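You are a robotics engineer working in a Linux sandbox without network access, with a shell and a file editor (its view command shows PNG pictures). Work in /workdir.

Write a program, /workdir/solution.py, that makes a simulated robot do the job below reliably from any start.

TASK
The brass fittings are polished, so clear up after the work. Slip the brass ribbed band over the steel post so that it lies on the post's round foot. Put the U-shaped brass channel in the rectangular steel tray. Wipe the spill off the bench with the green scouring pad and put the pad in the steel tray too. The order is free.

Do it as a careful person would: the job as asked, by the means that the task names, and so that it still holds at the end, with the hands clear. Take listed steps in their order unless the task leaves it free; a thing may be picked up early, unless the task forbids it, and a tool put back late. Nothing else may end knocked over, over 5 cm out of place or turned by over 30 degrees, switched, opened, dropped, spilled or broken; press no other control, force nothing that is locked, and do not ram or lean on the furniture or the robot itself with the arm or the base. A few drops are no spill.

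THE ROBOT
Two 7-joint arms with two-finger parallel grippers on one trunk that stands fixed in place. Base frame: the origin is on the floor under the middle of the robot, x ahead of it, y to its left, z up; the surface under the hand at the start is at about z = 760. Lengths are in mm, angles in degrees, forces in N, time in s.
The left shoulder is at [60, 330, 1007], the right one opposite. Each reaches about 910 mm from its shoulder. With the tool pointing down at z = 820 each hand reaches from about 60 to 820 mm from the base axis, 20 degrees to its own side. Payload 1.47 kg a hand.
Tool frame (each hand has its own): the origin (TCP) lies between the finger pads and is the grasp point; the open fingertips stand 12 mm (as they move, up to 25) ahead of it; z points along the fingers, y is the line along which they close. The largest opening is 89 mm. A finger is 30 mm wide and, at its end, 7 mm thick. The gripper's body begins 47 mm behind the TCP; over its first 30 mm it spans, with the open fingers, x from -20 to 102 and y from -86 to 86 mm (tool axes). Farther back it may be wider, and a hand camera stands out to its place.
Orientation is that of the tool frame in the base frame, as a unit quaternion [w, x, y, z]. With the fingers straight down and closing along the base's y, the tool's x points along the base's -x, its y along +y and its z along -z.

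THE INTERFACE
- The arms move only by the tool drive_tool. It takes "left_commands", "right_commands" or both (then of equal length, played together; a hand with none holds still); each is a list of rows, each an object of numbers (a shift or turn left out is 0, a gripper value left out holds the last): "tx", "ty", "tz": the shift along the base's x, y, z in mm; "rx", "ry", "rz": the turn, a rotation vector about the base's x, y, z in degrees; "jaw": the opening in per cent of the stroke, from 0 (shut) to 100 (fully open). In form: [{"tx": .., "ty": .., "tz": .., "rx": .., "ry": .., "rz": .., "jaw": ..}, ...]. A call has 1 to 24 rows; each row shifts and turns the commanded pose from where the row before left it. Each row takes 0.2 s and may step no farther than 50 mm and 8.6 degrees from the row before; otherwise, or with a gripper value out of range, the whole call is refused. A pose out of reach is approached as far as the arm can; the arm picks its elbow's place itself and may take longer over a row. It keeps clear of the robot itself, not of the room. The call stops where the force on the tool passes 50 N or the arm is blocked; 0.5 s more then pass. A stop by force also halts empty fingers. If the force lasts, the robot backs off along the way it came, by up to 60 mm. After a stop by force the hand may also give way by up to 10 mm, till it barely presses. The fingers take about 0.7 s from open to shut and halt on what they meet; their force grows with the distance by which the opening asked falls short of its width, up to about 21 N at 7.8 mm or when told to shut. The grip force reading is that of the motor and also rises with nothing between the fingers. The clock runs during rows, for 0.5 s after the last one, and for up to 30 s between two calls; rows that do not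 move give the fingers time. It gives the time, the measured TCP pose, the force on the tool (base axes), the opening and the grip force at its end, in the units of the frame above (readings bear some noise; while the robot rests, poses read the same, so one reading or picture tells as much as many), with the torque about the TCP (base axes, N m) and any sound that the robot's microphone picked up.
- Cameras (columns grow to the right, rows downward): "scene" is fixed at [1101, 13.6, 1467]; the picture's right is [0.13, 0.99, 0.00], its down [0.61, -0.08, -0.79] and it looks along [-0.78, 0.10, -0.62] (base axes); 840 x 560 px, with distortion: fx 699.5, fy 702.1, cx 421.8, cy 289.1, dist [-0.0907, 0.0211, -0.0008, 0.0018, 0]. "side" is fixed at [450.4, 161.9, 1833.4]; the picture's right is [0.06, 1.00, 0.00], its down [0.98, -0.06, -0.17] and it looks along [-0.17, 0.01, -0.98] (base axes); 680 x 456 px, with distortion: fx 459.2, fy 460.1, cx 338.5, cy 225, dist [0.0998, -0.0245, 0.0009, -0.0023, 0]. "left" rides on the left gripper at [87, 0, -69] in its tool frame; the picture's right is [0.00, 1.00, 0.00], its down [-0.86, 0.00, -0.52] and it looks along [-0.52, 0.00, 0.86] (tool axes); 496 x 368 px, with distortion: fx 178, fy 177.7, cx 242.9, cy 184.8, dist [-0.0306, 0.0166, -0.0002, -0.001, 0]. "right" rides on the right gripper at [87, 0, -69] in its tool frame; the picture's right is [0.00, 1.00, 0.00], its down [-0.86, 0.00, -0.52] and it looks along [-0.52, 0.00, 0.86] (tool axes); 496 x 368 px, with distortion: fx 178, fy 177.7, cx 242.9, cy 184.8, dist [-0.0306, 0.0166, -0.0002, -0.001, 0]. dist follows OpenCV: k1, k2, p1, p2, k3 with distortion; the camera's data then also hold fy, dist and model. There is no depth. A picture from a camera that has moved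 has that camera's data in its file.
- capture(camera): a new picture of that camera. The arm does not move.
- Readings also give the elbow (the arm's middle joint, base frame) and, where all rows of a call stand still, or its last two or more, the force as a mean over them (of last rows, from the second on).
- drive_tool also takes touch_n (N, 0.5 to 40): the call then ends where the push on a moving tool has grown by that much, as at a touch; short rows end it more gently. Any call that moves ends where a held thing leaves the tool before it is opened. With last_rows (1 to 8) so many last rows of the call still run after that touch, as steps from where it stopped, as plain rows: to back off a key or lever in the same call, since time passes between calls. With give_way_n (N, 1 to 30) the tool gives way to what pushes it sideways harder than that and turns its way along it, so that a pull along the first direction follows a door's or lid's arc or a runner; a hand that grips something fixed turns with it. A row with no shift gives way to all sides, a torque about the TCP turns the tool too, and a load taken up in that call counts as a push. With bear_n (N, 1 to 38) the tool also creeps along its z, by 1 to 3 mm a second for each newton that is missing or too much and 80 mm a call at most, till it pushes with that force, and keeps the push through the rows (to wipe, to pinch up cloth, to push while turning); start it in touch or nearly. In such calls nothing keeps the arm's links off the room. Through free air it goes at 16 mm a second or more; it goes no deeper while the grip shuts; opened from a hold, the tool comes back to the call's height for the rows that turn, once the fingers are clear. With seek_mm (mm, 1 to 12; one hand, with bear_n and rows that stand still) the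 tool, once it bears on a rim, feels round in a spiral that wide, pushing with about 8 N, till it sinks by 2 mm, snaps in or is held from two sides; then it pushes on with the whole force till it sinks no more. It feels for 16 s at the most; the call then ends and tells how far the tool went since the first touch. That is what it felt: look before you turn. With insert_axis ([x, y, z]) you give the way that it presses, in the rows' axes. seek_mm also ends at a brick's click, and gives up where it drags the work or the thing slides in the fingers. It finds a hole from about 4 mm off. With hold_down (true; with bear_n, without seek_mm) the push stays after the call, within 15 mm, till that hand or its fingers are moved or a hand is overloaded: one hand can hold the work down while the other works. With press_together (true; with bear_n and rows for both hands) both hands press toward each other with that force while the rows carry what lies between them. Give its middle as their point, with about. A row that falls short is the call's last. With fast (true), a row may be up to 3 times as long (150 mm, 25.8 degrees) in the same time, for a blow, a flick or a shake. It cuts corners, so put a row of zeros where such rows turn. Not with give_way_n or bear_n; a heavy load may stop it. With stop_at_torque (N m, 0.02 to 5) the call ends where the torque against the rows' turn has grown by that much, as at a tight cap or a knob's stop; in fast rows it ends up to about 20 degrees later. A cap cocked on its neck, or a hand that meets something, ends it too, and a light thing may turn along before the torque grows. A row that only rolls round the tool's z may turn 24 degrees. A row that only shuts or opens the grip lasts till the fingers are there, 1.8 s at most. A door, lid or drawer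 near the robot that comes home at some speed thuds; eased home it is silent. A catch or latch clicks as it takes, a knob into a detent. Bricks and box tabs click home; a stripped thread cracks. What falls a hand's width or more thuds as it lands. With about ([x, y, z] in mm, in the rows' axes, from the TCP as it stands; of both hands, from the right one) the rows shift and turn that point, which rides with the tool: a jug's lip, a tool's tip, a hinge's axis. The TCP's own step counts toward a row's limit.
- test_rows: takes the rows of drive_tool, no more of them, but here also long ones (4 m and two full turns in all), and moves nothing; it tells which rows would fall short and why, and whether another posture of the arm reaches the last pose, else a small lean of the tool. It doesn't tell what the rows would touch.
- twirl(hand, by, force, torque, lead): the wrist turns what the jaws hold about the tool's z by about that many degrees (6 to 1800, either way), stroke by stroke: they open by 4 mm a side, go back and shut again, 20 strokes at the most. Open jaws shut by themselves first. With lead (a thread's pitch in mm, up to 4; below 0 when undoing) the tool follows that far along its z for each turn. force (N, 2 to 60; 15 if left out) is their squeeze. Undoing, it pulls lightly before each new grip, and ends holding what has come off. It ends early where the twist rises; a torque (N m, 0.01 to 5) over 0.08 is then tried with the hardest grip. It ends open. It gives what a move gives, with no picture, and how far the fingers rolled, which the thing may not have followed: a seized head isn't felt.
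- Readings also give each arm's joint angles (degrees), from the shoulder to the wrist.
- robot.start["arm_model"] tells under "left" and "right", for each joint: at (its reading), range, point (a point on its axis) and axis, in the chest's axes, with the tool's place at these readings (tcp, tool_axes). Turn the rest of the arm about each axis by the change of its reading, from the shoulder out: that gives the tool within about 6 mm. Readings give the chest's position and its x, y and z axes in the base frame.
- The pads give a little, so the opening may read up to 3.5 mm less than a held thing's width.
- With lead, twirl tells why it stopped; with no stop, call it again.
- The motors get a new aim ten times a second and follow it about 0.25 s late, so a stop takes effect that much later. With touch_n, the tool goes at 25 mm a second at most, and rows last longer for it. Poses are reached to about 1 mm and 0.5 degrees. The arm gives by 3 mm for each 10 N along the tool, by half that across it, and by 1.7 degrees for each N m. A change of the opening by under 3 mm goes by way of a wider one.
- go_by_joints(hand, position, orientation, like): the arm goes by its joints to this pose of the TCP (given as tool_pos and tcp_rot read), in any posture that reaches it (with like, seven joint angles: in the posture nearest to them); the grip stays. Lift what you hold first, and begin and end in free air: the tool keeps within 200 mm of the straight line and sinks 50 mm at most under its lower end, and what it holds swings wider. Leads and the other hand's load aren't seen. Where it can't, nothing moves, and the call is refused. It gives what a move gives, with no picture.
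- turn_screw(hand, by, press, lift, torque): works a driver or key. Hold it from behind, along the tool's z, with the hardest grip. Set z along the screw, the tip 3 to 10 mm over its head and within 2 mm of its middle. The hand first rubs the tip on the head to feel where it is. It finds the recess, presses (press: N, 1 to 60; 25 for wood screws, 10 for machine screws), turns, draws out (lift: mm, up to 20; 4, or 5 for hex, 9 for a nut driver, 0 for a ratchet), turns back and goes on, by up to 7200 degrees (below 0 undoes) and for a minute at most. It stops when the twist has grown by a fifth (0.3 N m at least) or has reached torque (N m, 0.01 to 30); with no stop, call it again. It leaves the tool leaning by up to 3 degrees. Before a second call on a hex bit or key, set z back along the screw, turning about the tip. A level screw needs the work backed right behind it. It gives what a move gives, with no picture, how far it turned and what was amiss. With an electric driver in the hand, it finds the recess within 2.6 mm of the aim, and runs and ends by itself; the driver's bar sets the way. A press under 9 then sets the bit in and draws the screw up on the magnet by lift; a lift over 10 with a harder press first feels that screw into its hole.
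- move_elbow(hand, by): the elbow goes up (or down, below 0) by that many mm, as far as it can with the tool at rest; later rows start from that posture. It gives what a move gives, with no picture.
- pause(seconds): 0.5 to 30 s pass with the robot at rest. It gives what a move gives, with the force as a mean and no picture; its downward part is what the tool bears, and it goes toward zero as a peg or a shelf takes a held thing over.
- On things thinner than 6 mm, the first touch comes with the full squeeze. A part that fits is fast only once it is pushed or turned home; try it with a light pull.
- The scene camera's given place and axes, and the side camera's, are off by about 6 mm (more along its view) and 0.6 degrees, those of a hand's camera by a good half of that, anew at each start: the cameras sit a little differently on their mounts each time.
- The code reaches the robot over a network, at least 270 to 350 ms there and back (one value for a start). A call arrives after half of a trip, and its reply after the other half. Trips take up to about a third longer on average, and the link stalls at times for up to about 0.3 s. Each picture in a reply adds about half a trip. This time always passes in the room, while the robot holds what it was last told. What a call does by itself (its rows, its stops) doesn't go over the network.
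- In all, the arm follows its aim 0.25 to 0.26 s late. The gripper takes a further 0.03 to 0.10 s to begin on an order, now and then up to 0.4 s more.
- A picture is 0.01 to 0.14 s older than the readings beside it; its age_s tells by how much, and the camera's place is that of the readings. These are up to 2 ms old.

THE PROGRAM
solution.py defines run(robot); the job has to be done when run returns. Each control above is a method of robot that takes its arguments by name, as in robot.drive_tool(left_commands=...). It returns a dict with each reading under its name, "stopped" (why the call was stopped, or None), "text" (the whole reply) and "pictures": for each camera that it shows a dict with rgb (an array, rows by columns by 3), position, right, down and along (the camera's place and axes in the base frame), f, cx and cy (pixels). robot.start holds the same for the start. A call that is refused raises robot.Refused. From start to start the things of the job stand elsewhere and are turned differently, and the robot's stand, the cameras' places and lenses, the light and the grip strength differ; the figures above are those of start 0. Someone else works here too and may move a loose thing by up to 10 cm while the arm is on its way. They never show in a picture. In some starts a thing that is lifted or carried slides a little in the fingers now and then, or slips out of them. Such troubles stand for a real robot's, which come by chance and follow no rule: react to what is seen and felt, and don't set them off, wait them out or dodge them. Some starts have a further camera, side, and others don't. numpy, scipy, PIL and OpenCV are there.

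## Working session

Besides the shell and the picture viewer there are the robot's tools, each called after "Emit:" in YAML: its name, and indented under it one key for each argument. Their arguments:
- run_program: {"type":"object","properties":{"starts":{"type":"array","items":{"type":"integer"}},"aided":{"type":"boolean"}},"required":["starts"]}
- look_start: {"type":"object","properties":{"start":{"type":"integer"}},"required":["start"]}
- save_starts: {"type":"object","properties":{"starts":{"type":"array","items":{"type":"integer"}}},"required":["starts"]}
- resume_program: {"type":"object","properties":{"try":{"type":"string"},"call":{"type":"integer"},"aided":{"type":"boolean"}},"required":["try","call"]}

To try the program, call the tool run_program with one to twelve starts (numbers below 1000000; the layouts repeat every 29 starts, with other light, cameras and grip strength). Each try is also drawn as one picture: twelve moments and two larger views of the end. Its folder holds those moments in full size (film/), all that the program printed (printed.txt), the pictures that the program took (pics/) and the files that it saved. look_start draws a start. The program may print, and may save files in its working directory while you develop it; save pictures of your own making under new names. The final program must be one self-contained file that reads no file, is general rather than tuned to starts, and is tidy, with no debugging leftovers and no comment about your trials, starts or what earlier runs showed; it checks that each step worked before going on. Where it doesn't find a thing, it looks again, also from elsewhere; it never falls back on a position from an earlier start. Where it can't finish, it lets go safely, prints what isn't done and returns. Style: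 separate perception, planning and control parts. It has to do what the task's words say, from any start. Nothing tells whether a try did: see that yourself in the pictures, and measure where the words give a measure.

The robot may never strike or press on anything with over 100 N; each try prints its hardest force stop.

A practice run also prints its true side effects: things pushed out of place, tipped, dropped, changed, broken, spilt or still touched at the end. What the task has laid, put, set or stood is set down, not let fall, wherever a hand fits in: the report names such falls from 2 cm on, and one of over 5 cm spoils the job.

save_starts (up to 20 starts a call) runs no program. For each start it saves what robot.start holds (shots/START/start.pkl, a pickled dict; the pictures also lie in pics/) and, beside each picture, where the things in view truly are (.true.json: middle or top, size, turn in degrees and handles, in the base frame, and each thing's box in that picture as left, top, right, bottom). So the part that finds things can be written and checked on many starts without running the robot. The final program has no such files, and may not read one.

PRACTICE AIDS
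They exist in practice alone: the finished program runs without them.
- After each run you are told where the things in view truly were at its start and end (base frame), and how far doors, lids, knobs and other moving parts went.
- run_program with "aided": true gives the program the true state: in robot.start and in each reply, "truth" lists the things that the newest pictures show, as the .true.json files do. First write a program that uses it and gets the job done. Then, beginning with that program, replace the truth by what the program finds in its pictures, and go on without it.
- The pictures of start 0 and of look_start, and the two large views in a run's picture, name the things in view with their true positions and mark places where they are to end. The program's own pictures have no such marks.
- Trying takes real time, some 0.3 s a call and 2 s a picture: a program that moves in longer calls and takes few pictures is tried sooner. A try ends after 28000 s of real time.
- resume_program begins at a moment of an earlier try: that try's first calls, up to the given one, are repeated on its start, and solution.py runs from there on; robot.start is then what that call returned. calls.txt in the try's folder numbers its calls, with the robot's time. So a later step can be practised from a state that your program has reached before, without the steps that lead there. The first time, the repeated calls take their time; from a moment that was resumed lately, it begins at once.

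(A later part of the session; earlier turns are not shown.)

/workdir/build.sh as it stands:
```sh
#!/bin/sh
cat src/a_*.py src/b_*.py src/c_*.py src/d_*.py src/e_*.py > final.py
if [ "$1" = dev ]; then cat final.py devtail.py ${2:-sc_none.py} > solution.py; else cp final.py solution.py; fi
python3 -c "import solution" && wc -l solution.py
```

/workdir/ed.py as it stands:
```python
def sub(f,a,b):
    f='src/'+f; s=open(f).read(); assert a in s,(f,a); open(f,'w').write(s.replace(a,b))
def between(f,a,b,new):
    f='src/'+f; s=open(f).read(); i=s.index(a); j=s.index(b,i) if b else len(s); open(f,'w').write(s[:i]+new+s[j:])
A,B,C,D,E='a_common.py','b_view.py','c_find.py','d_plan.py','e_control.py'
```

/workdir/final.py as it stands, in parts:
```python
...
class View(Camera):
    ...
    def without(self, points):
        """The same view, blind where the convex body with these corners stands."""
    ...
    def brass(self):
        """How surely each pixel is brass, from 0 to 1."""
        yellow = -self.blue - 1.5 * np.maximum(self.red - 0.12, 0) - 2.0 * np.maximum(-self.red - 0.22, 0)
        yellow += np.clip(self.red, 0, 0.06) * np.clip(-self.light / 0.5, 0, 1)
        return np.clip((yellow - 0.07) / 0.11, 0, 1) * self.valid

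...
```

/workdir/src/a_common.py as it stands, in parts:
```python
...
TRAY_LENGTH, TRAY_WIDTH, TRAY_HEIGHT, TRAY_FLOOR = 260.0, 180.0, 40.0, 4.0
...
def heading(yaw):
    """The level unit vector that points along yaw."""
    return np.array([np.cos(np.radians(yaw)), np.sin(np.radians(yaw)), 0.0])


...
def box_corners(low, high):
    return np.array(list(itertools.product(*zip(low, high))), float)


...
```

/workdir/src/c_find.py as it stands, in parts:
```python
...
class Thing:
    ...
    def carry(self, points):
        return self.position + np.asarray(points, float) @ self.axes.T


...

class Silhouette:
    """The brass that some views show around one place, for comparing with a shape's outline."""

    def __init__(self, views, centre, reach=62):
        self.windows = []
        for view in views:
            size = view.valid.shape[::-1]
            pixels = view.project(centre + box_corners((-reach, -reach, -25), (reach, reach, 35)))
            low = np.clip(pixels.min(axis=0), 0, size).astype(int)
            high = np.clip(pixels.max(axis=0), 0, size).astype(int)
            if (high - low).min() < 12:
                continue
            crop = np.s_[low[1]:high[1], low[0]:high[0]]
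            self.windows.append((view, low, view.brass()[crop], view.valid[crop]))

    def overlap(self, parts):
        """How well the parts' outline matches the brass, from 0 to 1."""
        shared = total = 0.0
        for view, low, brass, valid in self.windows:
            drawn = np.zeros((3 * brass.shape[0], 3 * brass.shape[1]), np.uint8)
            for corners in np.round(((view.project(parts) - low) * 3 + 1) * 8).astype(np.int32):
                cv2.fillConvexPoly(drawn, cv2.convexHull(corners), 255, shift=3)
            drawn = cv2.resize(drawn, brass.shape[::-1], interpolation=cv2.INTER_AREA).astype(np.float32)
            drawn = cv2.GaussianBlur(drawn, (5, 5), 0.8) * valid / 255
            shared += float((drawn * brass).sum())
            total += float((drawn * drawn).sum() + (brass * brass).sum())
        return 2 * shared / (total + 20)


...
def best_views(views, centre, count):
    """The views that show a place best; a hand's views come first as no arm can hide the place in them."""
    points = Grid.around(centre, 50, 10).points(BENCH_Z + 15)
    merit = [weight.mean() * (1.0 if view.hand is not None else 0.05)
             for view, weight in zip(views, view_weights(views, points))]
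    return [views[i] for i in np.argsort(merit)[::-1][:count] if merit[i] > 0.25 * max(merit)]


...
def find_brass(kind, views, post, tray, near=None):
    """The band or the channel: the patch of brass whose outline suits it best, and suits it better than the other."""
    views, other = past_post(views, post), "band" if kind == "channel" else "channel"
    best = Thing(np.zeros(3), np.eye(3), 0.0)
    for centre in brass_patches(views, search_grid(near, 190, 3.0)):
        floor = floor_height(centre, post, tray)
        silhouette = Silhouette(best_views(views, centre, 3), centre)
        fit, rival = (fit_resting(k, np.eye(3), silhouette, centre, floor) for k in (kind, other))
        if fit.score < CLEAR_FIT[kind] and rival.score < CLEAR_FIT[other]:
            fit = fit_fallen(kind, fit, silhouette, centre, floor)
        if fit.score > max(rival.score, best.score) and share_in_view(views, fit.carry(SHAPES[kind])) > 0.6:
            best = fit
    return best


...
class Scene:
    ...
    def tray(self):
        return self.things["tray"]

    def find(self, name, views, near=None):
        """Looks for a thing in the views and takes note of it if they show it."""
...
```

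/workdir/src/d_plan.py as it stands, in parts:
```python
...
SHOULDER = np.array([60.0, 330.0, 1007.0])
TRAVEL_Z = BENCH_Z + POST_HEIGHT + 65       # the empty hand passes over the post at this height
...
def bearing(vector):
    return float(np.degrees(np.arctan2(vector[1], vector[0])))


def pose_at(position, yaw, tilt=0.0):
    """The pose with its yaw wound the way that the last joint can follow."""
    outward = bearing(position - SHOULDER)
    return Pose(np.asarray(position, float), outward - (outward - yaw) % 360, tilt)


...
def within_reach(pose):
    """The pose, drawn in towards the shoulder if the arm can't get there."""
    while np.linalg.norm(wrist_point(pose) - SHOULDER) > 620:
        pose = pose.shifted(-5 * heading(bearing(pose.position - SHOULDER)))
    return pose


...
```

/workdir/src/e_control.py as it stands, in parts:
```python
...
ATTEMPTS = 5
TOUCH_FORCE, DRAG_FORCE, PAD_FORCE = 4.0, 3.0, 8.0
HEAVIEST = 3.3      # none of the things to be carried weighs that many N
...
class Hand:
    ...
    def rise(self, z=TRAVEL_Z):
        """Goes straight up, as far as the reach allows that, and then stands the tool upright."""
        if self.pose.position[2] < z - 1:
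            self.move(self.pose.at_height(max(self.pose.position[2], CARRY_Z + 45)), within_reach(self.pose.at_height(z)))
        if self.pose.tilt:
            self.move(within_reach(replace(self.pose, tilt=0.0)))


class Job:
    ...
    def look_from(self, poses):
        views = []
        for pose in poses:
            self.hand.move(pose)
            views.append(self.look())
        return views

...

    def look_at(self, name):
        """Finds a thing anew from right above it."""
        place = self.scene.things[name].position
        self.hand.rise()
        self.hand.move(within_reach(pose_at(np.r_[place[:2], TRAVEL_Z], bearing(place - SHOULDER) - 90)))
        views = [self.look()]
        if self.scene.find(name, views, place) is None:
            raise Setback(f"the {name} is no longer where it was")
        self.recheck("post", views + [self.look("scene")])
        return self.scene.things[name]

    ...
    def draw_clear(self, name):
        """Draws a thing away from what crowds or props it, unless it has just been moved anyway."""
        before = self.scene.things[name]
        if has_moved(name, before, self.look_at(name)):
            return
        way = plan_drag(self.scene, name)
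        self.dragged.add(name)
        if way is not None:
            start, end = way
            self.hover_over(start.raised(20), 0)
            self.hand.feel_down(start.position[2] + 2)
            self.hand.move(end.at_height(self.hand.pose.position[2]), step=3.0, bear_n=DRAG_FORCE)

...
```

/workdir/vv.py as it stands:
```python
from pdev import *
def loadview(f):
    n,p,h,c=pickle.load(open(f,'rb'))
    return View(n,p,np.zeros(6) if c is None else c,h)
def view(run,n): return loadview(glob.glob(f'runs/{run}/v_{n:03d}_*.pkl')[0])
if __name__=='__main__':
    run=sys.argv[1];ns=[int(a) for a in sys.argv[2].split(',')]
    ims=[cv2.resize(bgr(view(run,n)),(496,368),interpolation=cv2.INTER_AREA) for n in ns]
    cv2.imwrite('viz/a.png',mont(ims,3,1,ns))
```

```bash
cd /workdir && cat > p2.py <<'EOF'
from ed import *
sub(C,'''class Silhouette:
''','''def past_tray(view, tray, place):
    """The view without those walls of the tray that stand before the place, unless brass shows in front of them."""
    half = np.array([TRAY_LENGTH / 2, TRAY_WIDTH / 2, TRAY_HEIGHT - TRAY_FLOOR])
    corners, clear = box_corners((*-half[:2], -TRAY_FLOOR), half), view
    camera, thing = (np.array([view.origin, place]) - tray.position) @ tray.axes
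    for axis, side in itertools.product((0, 1), (1, -1)):
        if (side * camera[axis] > half[axis]) != (side * thing[axis] > half[axis]):
            clear = clear.without(tray.carry(corners[side * corners[:, axis] > 0]))
    clear = copy.copy(clear)
    clear.valid = np.maximum(clear.valid, view.brass() > 0.3)
    return clear


class Silhouette:
''')
sub(C,"silhouette = Silhouette(best_views(views, centre, 3), centre)","silhouette = Silhouette([past_tray(view, tray, centre) for view in best_views(views, centre, 3)], centre)")
EOF
python3 p2.py; export OMP_NUM_THREADS=1; python3 t12.py channel $(ls runs | grep ^012) | cut -c5-200 | grep -v "true .*780.\]"
```

```text
start14 channel 36+6 true [406. -56. 800.] -17.0 was err [-17.4  -3.7 -30.2] up -0.90 s 0.76 NOW err [0.9 0.9 2.3] z-axis [ 0.4 -0.2  0.9] s 0.930 [5s]
start14 channel 47+1 true [406. -56. 800.] -17.0 was err [-16.4  -2.1 -16. ] up 1.00 s 0.96 NOW err [-16.2  -1.9 -16. ] z-axis [0. 0. 1.] s 0.960 [3s]
start14 channel 50+1 true [406. -56. 800.] -17.0 was err [-16.4  -2.6 -16. ] up 1.00 s 0.96 NOW err [-16.7  -2.8 -16. ] z-axis [0. 0. 1.] s 0.956 [2s]
start14 channel 63+6 true [406. -56. 800.] -17.0 was err [-17.8  -2.8 -30.2] up -0.90 s 0.76 NOW err [0.9 1.3 2.6] z-axis [ 0.4 -0.2  0.9] s 0.932 [6s]
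start14 channel 74+1 true [406. -56. 800.] -17.0 was err [-15.8  -1.7 -16. ] up 1.00 s 0.96 NOW err [-15.8  -1.5 -16. ] z-axis [0. 0. 1.] s 0.960 [0s]
start14 channel 77+1 true [406. -56. 800.] -17.0 was err [-16.1  -1.9 -16. ] up 1.00 s 0.96 NOW err [-16.   -1.9 -16. ] z-axis [0. 0. 1.] s 0.959 [3s]
start14 channel 89+6 true [406. -56. 800.] -17.0 was err [-18.3  -2.5 -30.2] up -0.90 s 0.76 NOW err [1.3 2.  1.8] z-axis [ 0.4 -0.2  0.9] s 0.929 [5s]
start15 channel 35+6 true [338.   1. 798.] -78.0 was err [-12.5 -10.3 -18. ] up 1.00 s 0.86 NOW err [ 1.  -0.3 -0.8] z-axis [-0.1  0.5  0.9] s 0.958 [7s]
start15 channel 46+1 true [338.   1. 798.] -78.0 was err [ -2.1 -15.6 -18. ] up 1.00 s 0.97 NOW err [ -1.9 -15.6 -18. ] z-axis [0. 0. 1.] s 0.965 [0s]
start15 channel 55+1 true [338.   1. 798.] -78.0 was err [ -2.7 -15.  -18. ] up 1.00 s 0.96 NOW err [ -2.6 -15.1 -18. ] z-axis [0. 0. 1.] s 0.962 [0s]
start15 channel 102+1 true [ 409. -133.  784.] -80.0 was err [-1.   0.1  0. ] up 1.00 s 0.96 NOW err [-0.8 -0.1  0. ] z-axis [0. 0. 1.] s 0.964 [0s]
start15 channel 106+6 true [ 409. -133.  784.] -80.0 was err [-0.7  0.2  0. ] up 1.00 s 0.95 NOW err [-0.7  0.2  0. ] z-axis [0. 0. 1.] s 0.949 [8s]
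start18 channel 35+6 true [420.  17. 796.] 45.0 was err [ -5.7  -2.4 -16. ] up 1.00 s 0.87 NOW err [-0.  -0.6 -0.4] z-axis [-0.5  0.5  0.7] s 0.985 [7s]
start18 channel 46+1 true [420.  17. 796.] 45.0 was err [  4.3   1.2 -16. ] up 1.00 s 0.94 NOW err [-0.2 -2.2 -2.7] z-axis [-0.4  0.4  0.8] s 0.978 [3s]
start18 channel 56+1 true [420.  17. 796.] 45.0 was err [  3.8   1.8 -16. ] up 1.00 s 0.94 NOW err [-0.5 -1.7 -2.4] z-axis [-0.4  0.4  0.8] s 0.974 [3s]
start18 channel 68+6 true [397.  55. 790.] 47.0 was err [ 0.  -0.5  0. ] up 0.00 s 0.97 NOW err [-0.  -0.5  0. ] z-axis [-0.7  0.7  0. ] s 0.972 [8s]
start18 channel 79+1 true [397.  55. 790.] 47.0 was err [ 0.2 -0.7  0. ] up 0.00 s 0.98 NOW err [ 0.1 -0.7  0. ] z-axis [-0.7  0.7  0. ] s 0.978 [3s]
start18 channel 99+1 true [504. -93. 794.] 156.0 was err [-0.1 -2.8  0. ] up 0.00 s 0.89 NOW err [-0.5 -2.6  0. ] z-axis [-0.4 -0.9  0. ] s 0.892 [3s]
start18 channel 103+6 true [504. -93. 794.] 156.0 was err [-0.5 -0.3  0. ] up 0.00 s 0.97 NOW err [-0.5 -0.3  0. ] z-axis [-0.4 -0.9  0. ] s 0.968 [7s]
start29 channel 46+4 true [343. -36. 796.] 12.0 was err [ -2.4   1.  -16. ] up 1.00 s 0.91 NOW err [0.8 0.2 0. ] z-axis [-0.2  0.8  0.5] s 0.980 [5s]
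start29 channel 55+1 true [343. -36. 796.] 12.0 was err [ -2.1  -2.1 -16. ] up 1.00 s 0.95 NOW err [ -2.1  -2.2 -16. ] z-axis [0. 0. 1.] s 0.953 [3s]
start29 channel 58+1 true [343. -36. 796.] 12.0 was err [ -2.   -1.8 -16. ] up 1.00 s 0.95 NOW err [ -1.9  -2.  -16. ] z-axis [0. 0. 1.] s 0.952 [3s]
start29 channel 72+6 true [346.   4. 790.] 14.0 was err [0.8 0.9 0. ] up 0.00 s 0.98 NOW err [0.8 0.9 0. ] z-axis [-0.3  1.   0. ] s 0.980 [17s]
start29 channel 83+1 true [346.   4. 790.] 14.0 was err [  0.5  -5.6 -10. ] up 1.00 s 0.91 NOW err [0.6 0.4 0. ] z-axis [-0.2  1.   0. ] s 0.981 [3s]
start29 channel 96+1 true [350.   2. 790.] 15.0 was err [  0.8  -5.5 -10. ] up 1.00 s 0.90 NOW err [ 0.  -0.1  0. ] z-axis [-0.3  1.   0. ] s 0.981 [3s]
start29 channel 109+6 true [350.   2. 790.] 15.0 was err [0.7 2.4 0. ] up 0.00 s 0.98 NOW err [0.7 2.4 0. ] z-axis [-0.3  1.   0. ] s 0.980 [19s]
start30 channel 36+6 true [ 442. -148.  784.] 4.0 was err [-0.7  0.9  0. ] up 1.00 s 0.83 NOW err [-0.7  1.8  0. ] z-axis [0. 0. 1.] s 0.953 [5s]
start31 channel 35+6 true [409.  15. 796.] -2.0 was err [ -3.   -5.7 -16. ] up 1.00 s 0.89 NOW err [ 1.  -1.1 -0.7] z-axis [0.  0.7 0.7] s 0.980 [7s]
start31 channel 46+1 true [409.  15. 796.] -2.0 was err [ -0.8  -1.3 -16. ] up 1.00 s 0.95 NOW err [ 0.7 -1.8 -2.1] z-axis [0.  0.6 0.8] s 0.985 [3s]
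start31 channel 49+1 true [409.  15. 796.] -2.0 was err [ -0.9  -1.6 -16. ] up 1.00 s 0.95 NOW err [ 0.4 -1.5 -1. ] z-axis [0.  0.6 0.8] s 0.984 [3s]
start31 channel 61+6 true [411.  52. 790.] -2.0 was err [ 0.3 -0.7  0. ] up 0.00 s 0.98 NOW err [ 0.3 -0.7  0. ] z-axis [0. 1. 0.] s 0.984 [7s]
start31 channel 72+1 true [411.  52. 790.] -2.0 was err [ -0.3  -9.9 -10. ] up 1.00 s 0.95 NOW err [ 0.5 -1.   0. ] z-axis [0. 1. 0.] s 0.982 [3s]
start31 channel 90+1 true [410.  42. 790.] -3.0 was err [ -0.3  -9.1 -10. ] up 1.00 s 0.95 NOW err [ 0.7 -0.5  0. ] z-axis [0. 1. 0.] s 0.983 [3s]
start31 channel 95+6 true [410.  42. 790.] -3.0 was err [ 0.6 -0.2  0. ] up 0.00 s 0.98 NOW err [ 0.6 -0.2  0. ] z-axis [0. 1. 0.] s 0.983 [6s]
```

```bash
cd /workdir && cat > p3.py <<'EOF'
from ed import *
between(E,'    def look_at(self, name):','        if self.scene.find(name, views, place) is None:','''    def look_at(self, name):
        """Finds a thing anew from above, by two views that together tell its height."""
        place = self.scene.things[name].position
        yaws = bearing(place - SHOULDER) - np.array([210, 90])
        self.hand.rise()
        views = self.look_from([within_reach(pose_at(np.r_[place[:2], TRAVEL_Z] - 30 * heading(yaw), yaw))
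                                for yaw in yaws])
''')
sub(E,"step=3.0, bear_n=DRAG_FORCE","step=1.5, bear_n=DRAG_FORCE")
sub(E,"TOUCH_FORCE, DRAG_FORCE, PAD_FORCE = 4.0, 3.0, 8.0","TOUCH_FORCE, DRAG_FORCE, PAD_FORCE = 4.0, 4.0, 8.0")
EOF
python3 p3.py; ./build.sh dev
```

```text
1629 solution.py
```

Emit:
run_program:
  starts: [14,15,16,17,18,19,32,33]
  aided: true

```text
start 14: the program ran to its end; ended at 423 s after 187 calls; force stops 0; side effects: none; picture: runs/013_start14/film.png
truly, at the start (base frame, mm): brass ribbed band middle [556.0, 479.0, 775.0], turned 85.0 degrees; ring post top [550.0, 90.0, 766.0], turned -90.0 degrees; brass channel middle [530.0, 208.0, 780.0], turned -49.0 degrees; steel tray middle [472.0, -130.0, 780.0], turned 163.0 degrees; scouring pad middle [670.0, 419.0, 765.0]; steel tray top [472.0, -130.0, 764.0], turned 73.0 degrees; ring post middle [550.0, 90.0, 843.0], turned -90.0 degrees; rusty plate middle [696.0, 68.0, 761.0], turned -90.0 degrees; scrap plate middle [696.0, 158.0, 761.0], turned -90.0 degrees; cement flake middle [795.0, 20.0, 762.0], turned 29.0 degrees; angle iron middle [699.0, 241.0, 777.0], turned 171.0 degrees; polish tin middle [700.0, -290.0, 774.0], turned -90.0 degrees
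truly, at the end (base frame, mm): brass ribbed band middle [550.0, 91.0, 781.0], turned 80.0 degrees; ring post top [550.0, 90.0, 766.0], turned -90.0 degrees; brass channel middle [417.0, -112.0, 784.0], turned -17.0 degrees; steel tray middle [472.0, -130.0, 780.0], turned 163.0 degrees; scouring pad middle [520.0, -155.0, 771.0]; steel tray top [472.0, -130.0, 764.0], turned 73.0 degrees; stone chip middle [708.0, 394.0, 763.0], turned -125.0 degrees; stone chip middle [708.0, 460.0, 764.0], turned -169.0 degrees; stone chip middle [698.0, 315.0, 767.0], turned -33.0 degrees; stone chip middle [718.0, 332.0, 764.0], turned -17.0 degrees; stone chip middle [710.0, 280.0, 768.0], turned -59.0 degrees; stone chip middle [751.0, 358.0, 763.0], turned -40.0 degrees; angle iron middle [699.0, 241.0, 777.0], turned 171.0 degrees; stone chip middle [765.0, 415.0, 762.0], turned -72.0 degrees; stone chip middle [745.0, 309.0, 763.0], turned 16.0 degrees; stone chip middle [767.0, 329.0, 763.0], turned -1.0 degrees
Setback: the band doesn't show on the post's foot
The job is done.

start 15: the program ran to its end; ended at 381 s after 159 calls; force stops 0; side effects: none; picture: runs/013_start15/film.png
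truly, at the start (base frame, mm): brass ribbed band middle [305.0, 287.0, 775.0], turned 88.0 degrees; ring post top [500.0, 90.0, 766.0], turned -90.0 degrees; brass channel middle [407.0, 489.0, 780.0], turned 32.0 degrees; steel tray middle [413.0, -159.0, 780.0], turned 100.0 degrees; scouring pad middle [620.0, 419.0, 765.0]; steel tray top [413.0, -159.0, 764.0], turned 10.0 degrees; stone chip middle [648.0, 315.0, 767.0], turned -33.0 degrees; ring post middle [500.0, 90.0, 843.0], turned -90.0 degrees; stone chip middle [668.0, 332.0, 764.0], turned -17.0 degrees; stone chip middle [659.0, 458.0, 765.0], turned -161.0 degrees; stone chip middle [660.0, 280.0, 768.0], turned -59.0 degrees; angle iron middle [649.0, 241.0, 777.0], turned 171.0 degrees; stone chip middle [701.0, 358.0, 763.0], turned -40.0 degrees; stone chip middle [695.0, 309.0, 763.0], turned 16.0 degrees; stone chip middle [717.0, 329.0, 763.0], turned -1.0 degrees; stone chip middle [699.0, 277.0, 765.0], turned -80.0 degrees
truly, at the end (base frame, mm): brass ribbed band middle [500.0, 91.0, 781.0], turned 98.0 degrees; ring post top [500.0, 90.0, 766.0], turned -90.0 degrees; brass channel middle [407.0, -129.0, 784.0], turned -80.0 degrees; steel tray middle [413.0, -159.0, 780.0], turned 100.0 degrees; scouring pad middle [420.0, -231.0, 771.0]; steel tray top [413.0, -159.0, 764.0], turned 10.0 degrees; stone chip middle [658.0, 394.0, 763.0], turned -125.0 degrees; stone chip middle [658.0, 460.0, 764.0], turned -168.0 degrees; stone chip middle [648.0, 315.0, 767.0], turned -33.0 degrees; stone chip middle [668.0, 332.0, 764.0], turned -17.0 degrees; stone chip middle [660.0, 280.0, 768.0], turned -59.0 degrees; stone chip middle [701.0, 358.0, 763.0], turned -40.0 degrees; stone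 chip middle [695.0, 309.0, 763.0], turned 16.0 degrees; angle iron middle [649.0, 241.0, 777.0], turned 171.0 degrees; stone chip middle [717.0, 329.0, 763.0], turned -1.0 degrees; stone chip middle [699.0, 277.0, 765.0], turned -80.0 degrees
The job is done.

start 16: the program ran to its end; ended at 340 s after 152 calls; force stops 0; side effects: none; picture: runs/013_start16/film.png
truly, at the start (base frame, mm): brass ribbed band middle [377.0, 577.0, 775.0], turned -160.0 degrees; ring post top [550.0, 90.0, 766.0], turned -90.0 degrees; brass channel middle [565.0, 200.0, 780.0], turned 85.0 degrees; steel tray middle [453.0, -157.0, 780.0], turned -69.0 degrees; scouring pad middle [670.0, 419.0, 765.0]; steel tray top [453.0, -157.0, 764.0], turned -159.0 degrees; ring post middle [550.0, 90.0, 843.0], turned -90.0 degrees; stone chip middle [698.0, 315.0, 767.0], turned -33.0 degrees; stone chip middle [710.0, 280.0, 768.0], turned -59.0 degrees; stone chip middle [718.0, 332.0, 764.0], turned -17.0 degrees; angle iron middle [699.0, 241.0, 777.0], turned 171.0 degrees; stone chip middle [709.0, 458.0, 765.0], turned -161.0 degrees; stone chip middle [745.0, 309.0, 763.0], turned 16.0 degrees; stone chip middle [751.0, 358.0, 763.0], turned -40.0 degrees; stone chip middle [749.0, 277.0, 765.0], turned -80.0 degrees; stone chip middle [767.0, 329.0, 763.0], turned -1.0 degrees
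truly, at the end (base frame, mm): brass ribbed band middle [550.0, 91.0, 781.0], turned -165.0 degrees; ring post top [550.0, 90.0, 766.0], turned -90.0 degrees; brass channel middle [434.0, -98.0, 784.0], turned -69.0 degrees; steel tray middle [453.0, -157.0, 780.0], turned -69.0 degrees; scouring pad middle [470.0, -202.0, 772.0]; stone chip middle [708.0, 394.0, 763.0], turned -125.0 degrees; stone chip middle [708.0, 461.0, 764.0], turned -169.0 degrees; stone chip middle [698.0, 315.0, 767.0], turned -33.0 degrees; stone chip middle [718.0, 332.0, 764.0], turned -17.0 degrees; stone chip middle [710.0, 280.0, 768.0], turned -59.0 degrees; stone chip middle [751.0, 358.0, 763.0], turned -40.0 degrees; angle iron middle [699.0, 241.0, 777.0], turned 171.0 degrees; stone chip middle [765.0, 415.0, 762.0], turned -72.0 degrees; stone chip middle [745.0, 309.0, 763.0], turned 16.0 degrees; stone chip middle [767.0, 329.0, 763.0], turned -1.0 degrees; stone chip middle [749.0, 277.0, 765.0], turned -80.0 degrees
The job is done.

start 17: the program ran to its end; ended at 380 s after 164 calls; force stops 0; side effects: none; picture: runs/013_start17/film.png
truly, at the start (base frame, mm): brass ribbed band middle [505.0, 634.0, 775.0], turned -173.0 degrees; ring post top [550.0, 90.0, 766.0], turned -90.0 degrees; brass channel middle [455.0, 387.0, 780.0], turned -140.0 degrees; steel tray middle [419.0, -120.0, 780.0], turned 78.0 degrees; scouring pad middle [669.0, 419.0, 765.0]; steel tray top [419.0, -120.0, 764.0], turned -12.0 degrees; ring post middle [550.0, 90.0, 843.0], turned -90.0 degrees; rusty plate middle [696.0, 68.0, 761.0], turned -90.0 degrees; stone chip middle [698.0, 316.0, 767.0], turned -33.0 degrees; stone chip middle [709.0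, 459.0, 765.0], turned -161.0 degrees
truly, at the end (base frame, mm): brass ribbed band middle [550.0, 91.0, 781.0], turned -178.0 degrees; ring post top [550.0, 90.0, 766.0], turned -90.0 degrees; brass channel middle [434.0, -57.0, 784.0], turned 78.0 degrees; steel tray middle [419.0, -120.0, 780.0], turned 78.0 degrees; scouring pad middle [407.0, -177.0, 773.0]; steel tray top [419.0, -120.0, 764.0], turned -12.0 degrees; stone chip middle [708.0, 395.0, 763.0], turned -125.0 degrees; stone chip middle [708.0, 461.0, 764.0], turned -168.0 degrees; stone chip middle [698.0, 316.0, 767.0], turned -33.0 degrees; stone chip middle [718.0, 332.0, 764.0], turned -17.0 degrees; stone chip middle [710.0, 280.0, 768.0], turned -59.0 degrees; angle iron middle [699.0, 241.0, 777.0], turned 171.0 degrees; stone chip middle [767.0, 329.0, 763.0], turned -1.0 degrees; stone chip middle [749.0, 277.0, 765.0], turned -80.0 degrees; ring post middle [550.0, 90.0, 843.0], turned -90.0 degrees; stone chip middle [667.0, 667.0, 763.0], turned 69.0 degrees
The job is done.

start 18: the program ran to its end; ended at 365 s after 154 calls; force stops 0; side effects: none; picture: runs/013_start18/film.png
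truly, at the start (base frame, mm): brass ribbed band middle [440.0, 405.0, 775.0], turned 159.0 degrees; ring post top [550.0, 90.0, 766.0], turned -90.0 degrees; brass channel middle [550.0, 387.0, 780.0], turned 11.0 degrees; steel tray middle [477.0, -156.0, 780.0], turned 66.0 degrees; scouring pad middle [670.0, 419.0, 765.0]; steel tray top [477.0, -156.0, 764.0], turned -24.0 degrees; ring post middle [550.0, 90.0, 843.0], turned -90.0 degrees; rusty plate middle [696.0, 68.0, 761.0], turned -90.0 degrees; polish tin middle [700.0, -290.0, 774.0], turned -90.0 degrees; stone chip middle [698.0, 315.0, 767.0], turned -33.0 degrees; scrap plate middle [696.0, 158.0, 761.0], turned -90.0 degrees; cement flake middle [795.0, 20.0, 762.0], turned 29.0 degrees; angle iron middle [699.0, 241.0, 777.0], turned 171.0 degrees; stone chip middle [710.0, 280.0, 768.0], turned -59.0 degrees
truly, at the end (base frame, mm): brass ribbed band middle [549.0, 93.0, 781.0], turned 154.0 degrees; ring post top [550.0, 90.0, 766.0], turned -90.0 degrees; brass channel middle [501.0, -98.0, 784.0], turned 67.0 degrees; steel tray middle [477.0, -156.0, 780.0], turned 66.0 degrees; scouring pad middle [467.0, -204.0, 773.0]; steel tray top [477.0, -156.0, 764.0], turned -24.0 degrees; stone chip middle [708.0, 394.0, 763.0], turned -125.0 degrees; stone chip middle [709.0, 460.0, 764.0], turned -167.0 degrees; stone chip middle [698.0, 315.0, 767.0], turned -33.0 degrees; stone chip middle [718.0, 332.0, 764.0], turned -17.0 degrees; stone chip middle [710.0, 280.0, 768.0], turned -59.0 degrees; stone chip middle [751.0, 358.0, 763.0], turned -40.0 degrees; angle iron middle [699.0, 241.0, 777.0], turned 171.0 degrees; stone chip middle [765.0, 415.0, 762.0], turned -72.0 degrees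; stone chip middle [745.0, 309.0, 763.0], turned 16.0 degrees; stone chip middle [767.0, 329.0, 763.0], turned -1.0 degrees
The job is done.

start 19: the program ran to its end; ended at 346 s after 150 calls; force stops 0; side effects: none; picture: runs/013_start19/film.png
truly, at the start (base frame, mm): brass ribbed band middle [491.0, 473.0, 775.0], turned -32.0 degrees; ring post top [500.0, 40.0, 766.0], turned -90.0 degrees; brass channel middle [319.0, 293.0, 780.0], turned -178.0 degrees; steel tray middle [383.0, -210.0, 780.0], turned 116.0 degrees; scouring pad middle [620.0, 369.0, 765.0]; steel tray top [383.0, -210.0, 764.0], turned 26.0 degrees; ring post middle [500.0, 40.0, 843.0], turned -90.0 degrees; rusty plate middle [646.0, 18.0, 761.0], turned -90.0 degrees; stone chip middle [648.0, 265.0, 767.0], turned -33.0 degrees; angle iron middle [649.0, 191.0, 777.0], turned 171.0 degrees; stone chip middle [660.0, 230.0, 768.0], turned -59.0 degrees; stone chip middle [668.0, 282.0, 764.0], turned -17.0 degrees; scrap plate middle [646.0, 108.0, 761.0], turned -90.0 degrees
truly, at the end (base frame, mm): brass ribbed band middle [499.0, 41.0, 781.0], turned -47.0 degrees; ring post top [500.0, 40.0, 766.0], turned -90.0 degrees; brass channel middle [357.0, -157.0, 784.0], turned 116.0 degrees; steel tray middle [383.0, -210.0, 780.0], turned 116.0 degrees; scouring pad middle [400.0, -258.0, 772.0]; steel tray top [383.0, -210.0, 764.0], turned 26.0 degrees; stone chip middle [658.0, 410.0, 764.0], turned -169.0 degrees; stone chip middle [658.0, 344.0, 763.0], turned -125.0 degrees; stone chip middle [648.0, 265.0, 767.0], turned -33.0 degrees; stone chip middle [668.0, 282.0, 764.0], turned -17.0 degrees; stone chip middle [617.0, 617.0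, 763.0], turned 69.0 degrees; stone chip middle [701.0, 308.0, 763.0], turned -40.0 degrees; stone chip middle [660.0, 230.0, 768.0], turned -59.0 degrees; stone chip middle [641.0, 628.0, 764.0], turned -32.0 degrees; sheet offcut middle [603.0, 652.0, 761.0], turned -90.0 degrees; stone chip middle [695.0, 259.0, 763.0], turned 16.0 degrees
The job is done.

start 32: the program ran to its end; ended at 393 s after 164 calls; force stops 0; side effects: none; picture: runs/013_start32/film.png
truly, at the start (base frame, mm): brass ribbed band middle [517.0, 572.0, 775.0], turned -123.0 degrees; ring post top [500.0, 90.0, 766.0], turned -90.0 degrees; brass channel middle [515.0, 209.0, 780.0], turned 1.0 degrees; steel tray middle [420.0, -154.0, 780.0], turned -24.0 degrees; scouring pad middle [620.0, 419.0, 765.0]; steel tray top [420.0, -154.0, 764.0], turned -114.0 degrees; ring post middle [500.0, 90.0, 843.0], turned -90.0 degrees; rusty plate middle [646.0, 68.0, 761.0], turned -90.0 degrees; stone chip middle [648.0, 315.0, 767.0], turned -33.0 degrees; angle iron middle [649.0, 241.0, 777.0], turned 171.0 degrees; stone chip middle [660.0, 280.0, 768.0], turned -59.0 degrees; stone chip middle [668.0, 332.0, 764.0], turned -17.0 degrees; stone chip middle [695.0, 309.0, 763.0], turned 16.0 degrees; stone chip middle [659.0, 458.0, 765.0], turned -161.0 degrees; scrap plate middle [646.0, 158.0, 761.0], turned -90.0 degrees; stone chip middle [699.0, 277.0, 765.0], turned -80.0 degrees
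truly, at the end (base frame, mm): brass ribbed band middle [501.0, 92.0, 781.0], turned -131.0 degrees; ring post top [500.0, 90.0, 766.0], turned -90.0 degrees; brass channel middle [365.0, -126.0, 784.0], turned -24.0 degrees; steel tray middle [420.0, -154.0, 780.0], turned -24.0 degrees; scouring pad middle [465.0, -179.0, 772.0]; steel tray top [420.0, -154.0, 764.0], turned -114.0 degrees; stone chip middle [658.0, 394.0, 763.0], turned -125.0 degrees; stone chip middle [658.0, 460.0, 764.0], turned -167.0 degrees; stone chip middle [648.0, 315.0, 767.0], turned -33.0 degrees; stone chip middle [668.0, 332.0, 764.0], turned -17.0 degrees; stone chip middle [660.0, 280.0, 768.0], turned -59.0 degrees; stone chip middle [701.0, 358.0, 763.0], turned -40.0 degrees; stone chip middle [715.0, 415.0, 762.0], turned -72.0 degrees; stone chip middle [695.0, 309.0, 763.0], turned 16.0 degrees; angle iron middle [649.0, 241.0, 777.0], turned 171.0 degrees; stone chip middle [717.0, 329.0, 763.0], turned -1.0 degrees
Setback: the band doesn't show on the post's foot
The job is done.

start 33: the program ran to its end; ended at 343 s after 146 calls; force stops 0; side effects: none; picture: runs/013_start33/film.png
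truly, at the start (base frame, mm): brass ribbed band middle [503.0, 472.0, 775.0], turned 74.0 degrees; ring post top [550.0, 40.0, 766.0], turned -90.0 degrees; brass channel middle [387.0, 313.0, 780.0], turned 16.0 degrees; steel tray middle [430.0, -163.0, 780.0], turned 171.0 degrees; scouring pad middle [670.0, 369.0, 765.0]; steel tray top [430.0, -163.0, 764.0], turned 81.0 degrees; ring post middle [550.0, 40.0, 843.0], turned -90.0 degrees; rusty plate middle [696.0, 18.0, 761.0], turned -90.0 degrees; stone chip middle [698.0, 265.0, 767.0], turned -33.0 degrees
truly, at the end (base frame, mm): brass ribbed band middle [550.0, 41.0, 781.0], turned 64.0 degrees; ring post top [550.0, 40.0, 766.0], turned -90.0 degrees; brass channel middle [372.0, -150.0, 784.0], turned -9.0 degrees; steel tray middle [430.0, -163.0, 780.0], turned 171.0 degrees; scouring pad middle [488.0, -177.0, 772.0]; steel tray top [430.0, -163.0, 764.0], turned 81.0 degrees; stone chip middle [708.0, 410.0, 764.0], turned -168.0 degrees; stone chip middle [708.0, 344.0, 763.0], turned -125.0 degrees; stone chip middle [698.0, 265.0, 767.0], turned -33.0 degrees; stone chip middle [667.0, 617.0, 763.0], turned 69.0 degrees; stone chip middle [718.0, 282.0, 764.0], turned -17.0 degrees; sheet offcut middle [653.0, 652.0, 761.0], turned -90.0 degrees; stone chip middle [765.0, 365.0, 762.0], turned -72.0 degrees; stone chip middle [751.0, 308.0, 763.0], turned -40.0 degrees; stone chip middle [710.0, 230.0, 768.0], turned -59.0 degrees; stone chip middle [691.0, 628.0, 764.0], turned -32.0 degrees
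The job is done.
```

```bash
cd /workdir && for s in 14 32; do grep -B6 -A1 "SETBACK" runs/013_start$s/log.txt | cut -c1-200; done; grep -hE "wet|held|SETBACK" runs/013_start*/log.txt | cut -c1-200;  for s in 14 15 16 17 18 19 32 33; do echo $s; grep -E "find band" runs/013_start$s/log.txt | cut -c1-120; done
```

```text
75 t=179 drive 6   [550.9 105.5 990. ] F [-0.4 -0.6  0. ] op 88.9 0.1 [  2   5   8 118  56  58  73] 
76 t=182 drive 8   [548.7 105.5 991.6] F [ 0.1 -1.1 -0.5] op 88.9 0.1 [ 16  12  10  98  -2  70 121] 
77 t=183 drive 3   [540.9 223.8 992.1] F [0.  0.8 0.1] op 88.9 0.1 [  8   3   4 109   0  67 107] 
78 capture left
      TRUTH brass ribbed band [550.0, 91.0, 781.0] 80.0
   find band [424.5 -76.5 794.4] yaw -17 up 0.87 s=0.96 ERR [-125.5 -167.5   13.4] 83 [1.8s]
SETBACK the band doesn't show on the post's foot
79 t=187 drive 3   [ 540.6  223.5 1058.8] F [-0.3  0.1  0.7] op 88.9 0.1 [  8   2   4  99   0  78 108] 
72 t=181 drive 6   [501.  104.9 989.7] F [-0.6  0.3 -0.4] op 88.6 0.1 [  9  -1   1 124  55  61  70] 
73 t=183 drive 8   [500.9 106.1 991.2] F [-0.4  0.  -0.4] op 88.6 0.1 [ 16   4  11 109  -1  68 117] 
74 t=185 drive 3   [498.5 222.7 990.1] F [-0.7 -0.5 -0.1] op 88.6 0.1 [ 10  -4   4 118   0  66 103] 
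75 capture left
      TRUTH brass ribbed band [501.0, 92.0, 781.0] -131.0
   find band [377.3 -92.7 793.7] yaw -26 up 0.88 s=0.95 ERR [-123.7 -184.7   12.7] -75 [1.0s]
SETBACK the band doesn't show on the post's foot
76 t=188 drive 3   [ 497.8  224.1 1058.6] F [ 0.4 -0.1 -0.3] op 88.6 0.0 [  9  -6   4 108   0  78 103] 
   held [550.1  91.2 961.8] yaw -85 up 1.00 s=0.56 ERR [0.1 0.2 0.8] 15 moved [ 0.4 -0.   1. ] turned [-0.5 -1.   0. ]
SETBACK the band doesn't show on the post's foot
   wet 6603 seen 1.00
   wet 1485 seen 1.00
   wet 73 seen 1.00
   wet 0 seen 1.00
   held [499.9  93.5 960.4] yaw -90 up 0.99 s=0.56 ERR [-0.1  1.5  0.4] -8 moved [-0.8  0.  -0.3] turned [-0.2 -1.8  0. ]
   wet 6820 seen 1.00
   wet 1184 seen 1.00
   wet 25 seen 1.00
   held [550.4  94.  961.5] yaw -85 up 0.99 s=0.62 ERR [-0.6  1.   1.5] 80 moved [-1.2  0.   0.8] turned [-0.  -1.9  0. ]
   wet 6861 seen 1.00
   wet 1324 seen 1.00
   wet 11 seen 1.00
   held [550.   94.7 961.3] yaw -85 up 0.99 s=0.61 ERR [0.  2.7 1.3] -87 moved [-1.8  0.   0.7] turned [-0.6 -3.2  0. ]
   wet 6869 seen 1.00
   wet 1535 seen 1.00
   wet 97 seen 1.00
   wet 8 seen 1.00
   held [549.4  92.9 961.4] yaw -85 up 0.99 s=0.55 ERR [ 0.4 -0.1  1.4] -59 moved [-0.2 -0.   0.6] turned [-0.4 -2.3  0. ]
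   wet 6749 seen 1.00
   wet 1316 seen 1.00
   wet 20 seen 1.00
   held [500.1  43.4 961.4] yaw -95 up 0.99 s=0.56 ERR [1.1 1.4 1.4] -48 moved [-1.7  0.   0.8] turned [-0.5 -2.3  0. ]
   wet 6889 seen 1.00
   wet 1289 seen 1.00
   wet 5 seen 1.00
   held [500.2  94.3 961.6] yaw -90 up 0.99 s=0.58 ERR [0.2 1.3 1.6] 41 moved [-2. -0.  1.] turned [-2.8 -4.3  0.1]
SETBACK the band doesn't show on the post's foot
   wet 6951 seen 1.00
   wet 1153 seen 1.00
   wet 0 seen 1.00
   held [550.   45.1 961.5] yaw -90 up 0.99 s=0.58 ERR [-1.   2.1  1.5] 26 moved [-2.6  0.   0.9] turned [-0.4 -2.2  0. ]
   wet 6803 seen 1.00
   wet 930 seen 1.00
   wet 0 seen 1.00
14
   find band [556.7 477.6 775. ] yaw 0 up 1.00 s=0.92 ERR [ 0.7 -1.4  0. ] -85 [2.1s]
   find band [556.2 477.9 775. ] yaw 0 up 1.00 s=0.93 ERR [ 0.2 -1.1  0. ] -85 [0.4s]
   find band [424.5 -76.5 794.4] yaw -17 up 0.87 s=0.96 ERR [-125.5 -167.5   13.4] 83 [1.8s]
   find band [549.7  89.9 781. ] yaw 0 up 1.00 s=0.85 ERR [-0.3 -1.1  0. ] -80 [6.0s]
   find band [549.2  89.7 781. ] yaw 0 up 1.00 s=0.85 ERR [-0.8 -1.3  0. ] -80 [5.9s]
15
   find band [305.3 287.1 775. ] yaw 0 up 1.00 s=0.93 ERR [0.3 0.1 0. ] -88 [4.0s]
   find band [305.  286.4 775. ] yaw 0 up 1.00 s=0.93 ERR [-0.  -0.6  0. ] -88 [0.5s]
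   find band [499.4  91.2 781. ] yaw 0 up 1.00 s=0.91 ERR [-0.6  0.2  0. ] 82 [1.3s]
   find band [499.7  90.8 781. ] yaw 0 up 1.00 s=0.91 ERR [-0.3 -0.2  0. ] 82 [4.7s]
16
   find band [377.3 576.9 775. ] yaw 0 up 1.00 s=0.94 ERR [ 0.3 -0.1  0. ] -20 [3.8s]
   find band [377.7 577.1 775. ] yaw 0 up 1.00 s=0.94 ERR [0.7 0.1 0. ] -20 [2.2s]
   find band [550.   92.4 781. ] yaw 0 up 1.00 s=0.90 ERR [-0.   1.4  0. ] -15 [1.1s]
   find band [550.1  91.6 781. ] yaw 0 up 1.00 s=0.91 ERR [0.1 0.6 0. ] -15 [5.2s]
17
   find band [504.9 633.7 775. ] yaw 0 up 1.00 s=0.91 ERR [-0.1 -0.3  0. ] -7 [6.9s]
   find band [505.2 633.9 775. ] yaw 0 up 1.00 s=0.93 ERR [ 0.2 -0.1  0. ] -7 [0.4s]
   find band [550.2  92.  781. ] yaw 0 up 1.00 s=0.90 ERR [0.2 1.  0. ] -2 [1.9s]
   find band [550.1  91.4 781. ] yaw 0 up 1.00 s=0.91 ERR [0.1 0.4 0. ] -2 [9.7s]
18
   find band [440.  404.6 775. ] yaw 0 up 1.00 s=0.83 ERR [-0.  -0.4  0. ] 21 [3.8s]
   find band [439.9 404.4 775. ] yaw 0 up 1.00 s=0.95 ERR [-0.1 -0.6  0. ] 21 [0.6s]
   find band [549.1  92.5 781. ] yaw 0 up 1.00 s=0.90 ERR [ 0.1 -0.5  0. ] 26 [2.0s]
   find band [548.7  92.2 781. ] yaw 0 up 1.00 s=0.90 ERR [-0.3 -0.8  0. ] 26 [6.4s]
19
   find band [490.7 472.4 775. ] yaw 0 up 1.00 s=0.94 ERR [-0.3 -0.6  0. ] 32 [3.6s]
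   find band [490.7 472.4 775. ] yaw 0 up 1.00 s=0.94 ERR [-0.3 -0.6  0. ] 32 [0.5s]
   find band [498.2  41.4 781. ] yaw 0 up 1.00 s=0.89 ERR [-0.8  0.4  0. ] 47 [2.0s]
   find band [498.2  41.2 781. ] yaw 0 up 1.00 s=0.90 ERR [-0.8  0.2  0. ] 47 [6.5s]
32
   find band [517.2 570.8 775. ] yaw 0 up 1.00 s=0.92 ERR [ 0.2 -1.2  0. ] -57 [4.1s]
   find band [517.4 571.2 775. ] yaw 0 up 1.00 s=0.94 ERR [ 0.4 -0.8  0. ] -57 [0.7s]
   find band [377.3 -92.7 793.7] yaw -26 up 0.88 s=0.95 ERR [-123.7 -184.7   12.7] -75 [1.0s]
   find band [500.7  92.  781. ] yaw 0 up 1.00 s=0.88 ERR [-0.3 -0.   0. ] -49 [8.0s]
   find band [500.5  92.1 781. ] yaw 0 up 1.00 s=0.89 ERR [-0.5  0.1  0. ] -49 [7.4s]
33
   find band [503.3 471.9 775. ] yaw 0 up 1.00 s=0.94 ERR [ 0.3 -0.1  0. ] -74 [2.0s]
   find band [503.2 471.7 775. ] yaw 0 up 1.00 s=0.94 ERR [ 0.2 -0.3  0. ] -74 [0.4s]
   find band [550.2  39.5 781. ] yaw 0 up 1.00 s=0.87 ERR [ 0.2 -1.5  0. ] -64 [2.0s]
   find band [550.   40.8 781. ] yaw 0 up 1.00 s=0.88 ERR [-0.  -0.2  0. ] -64 [5.5s]
```

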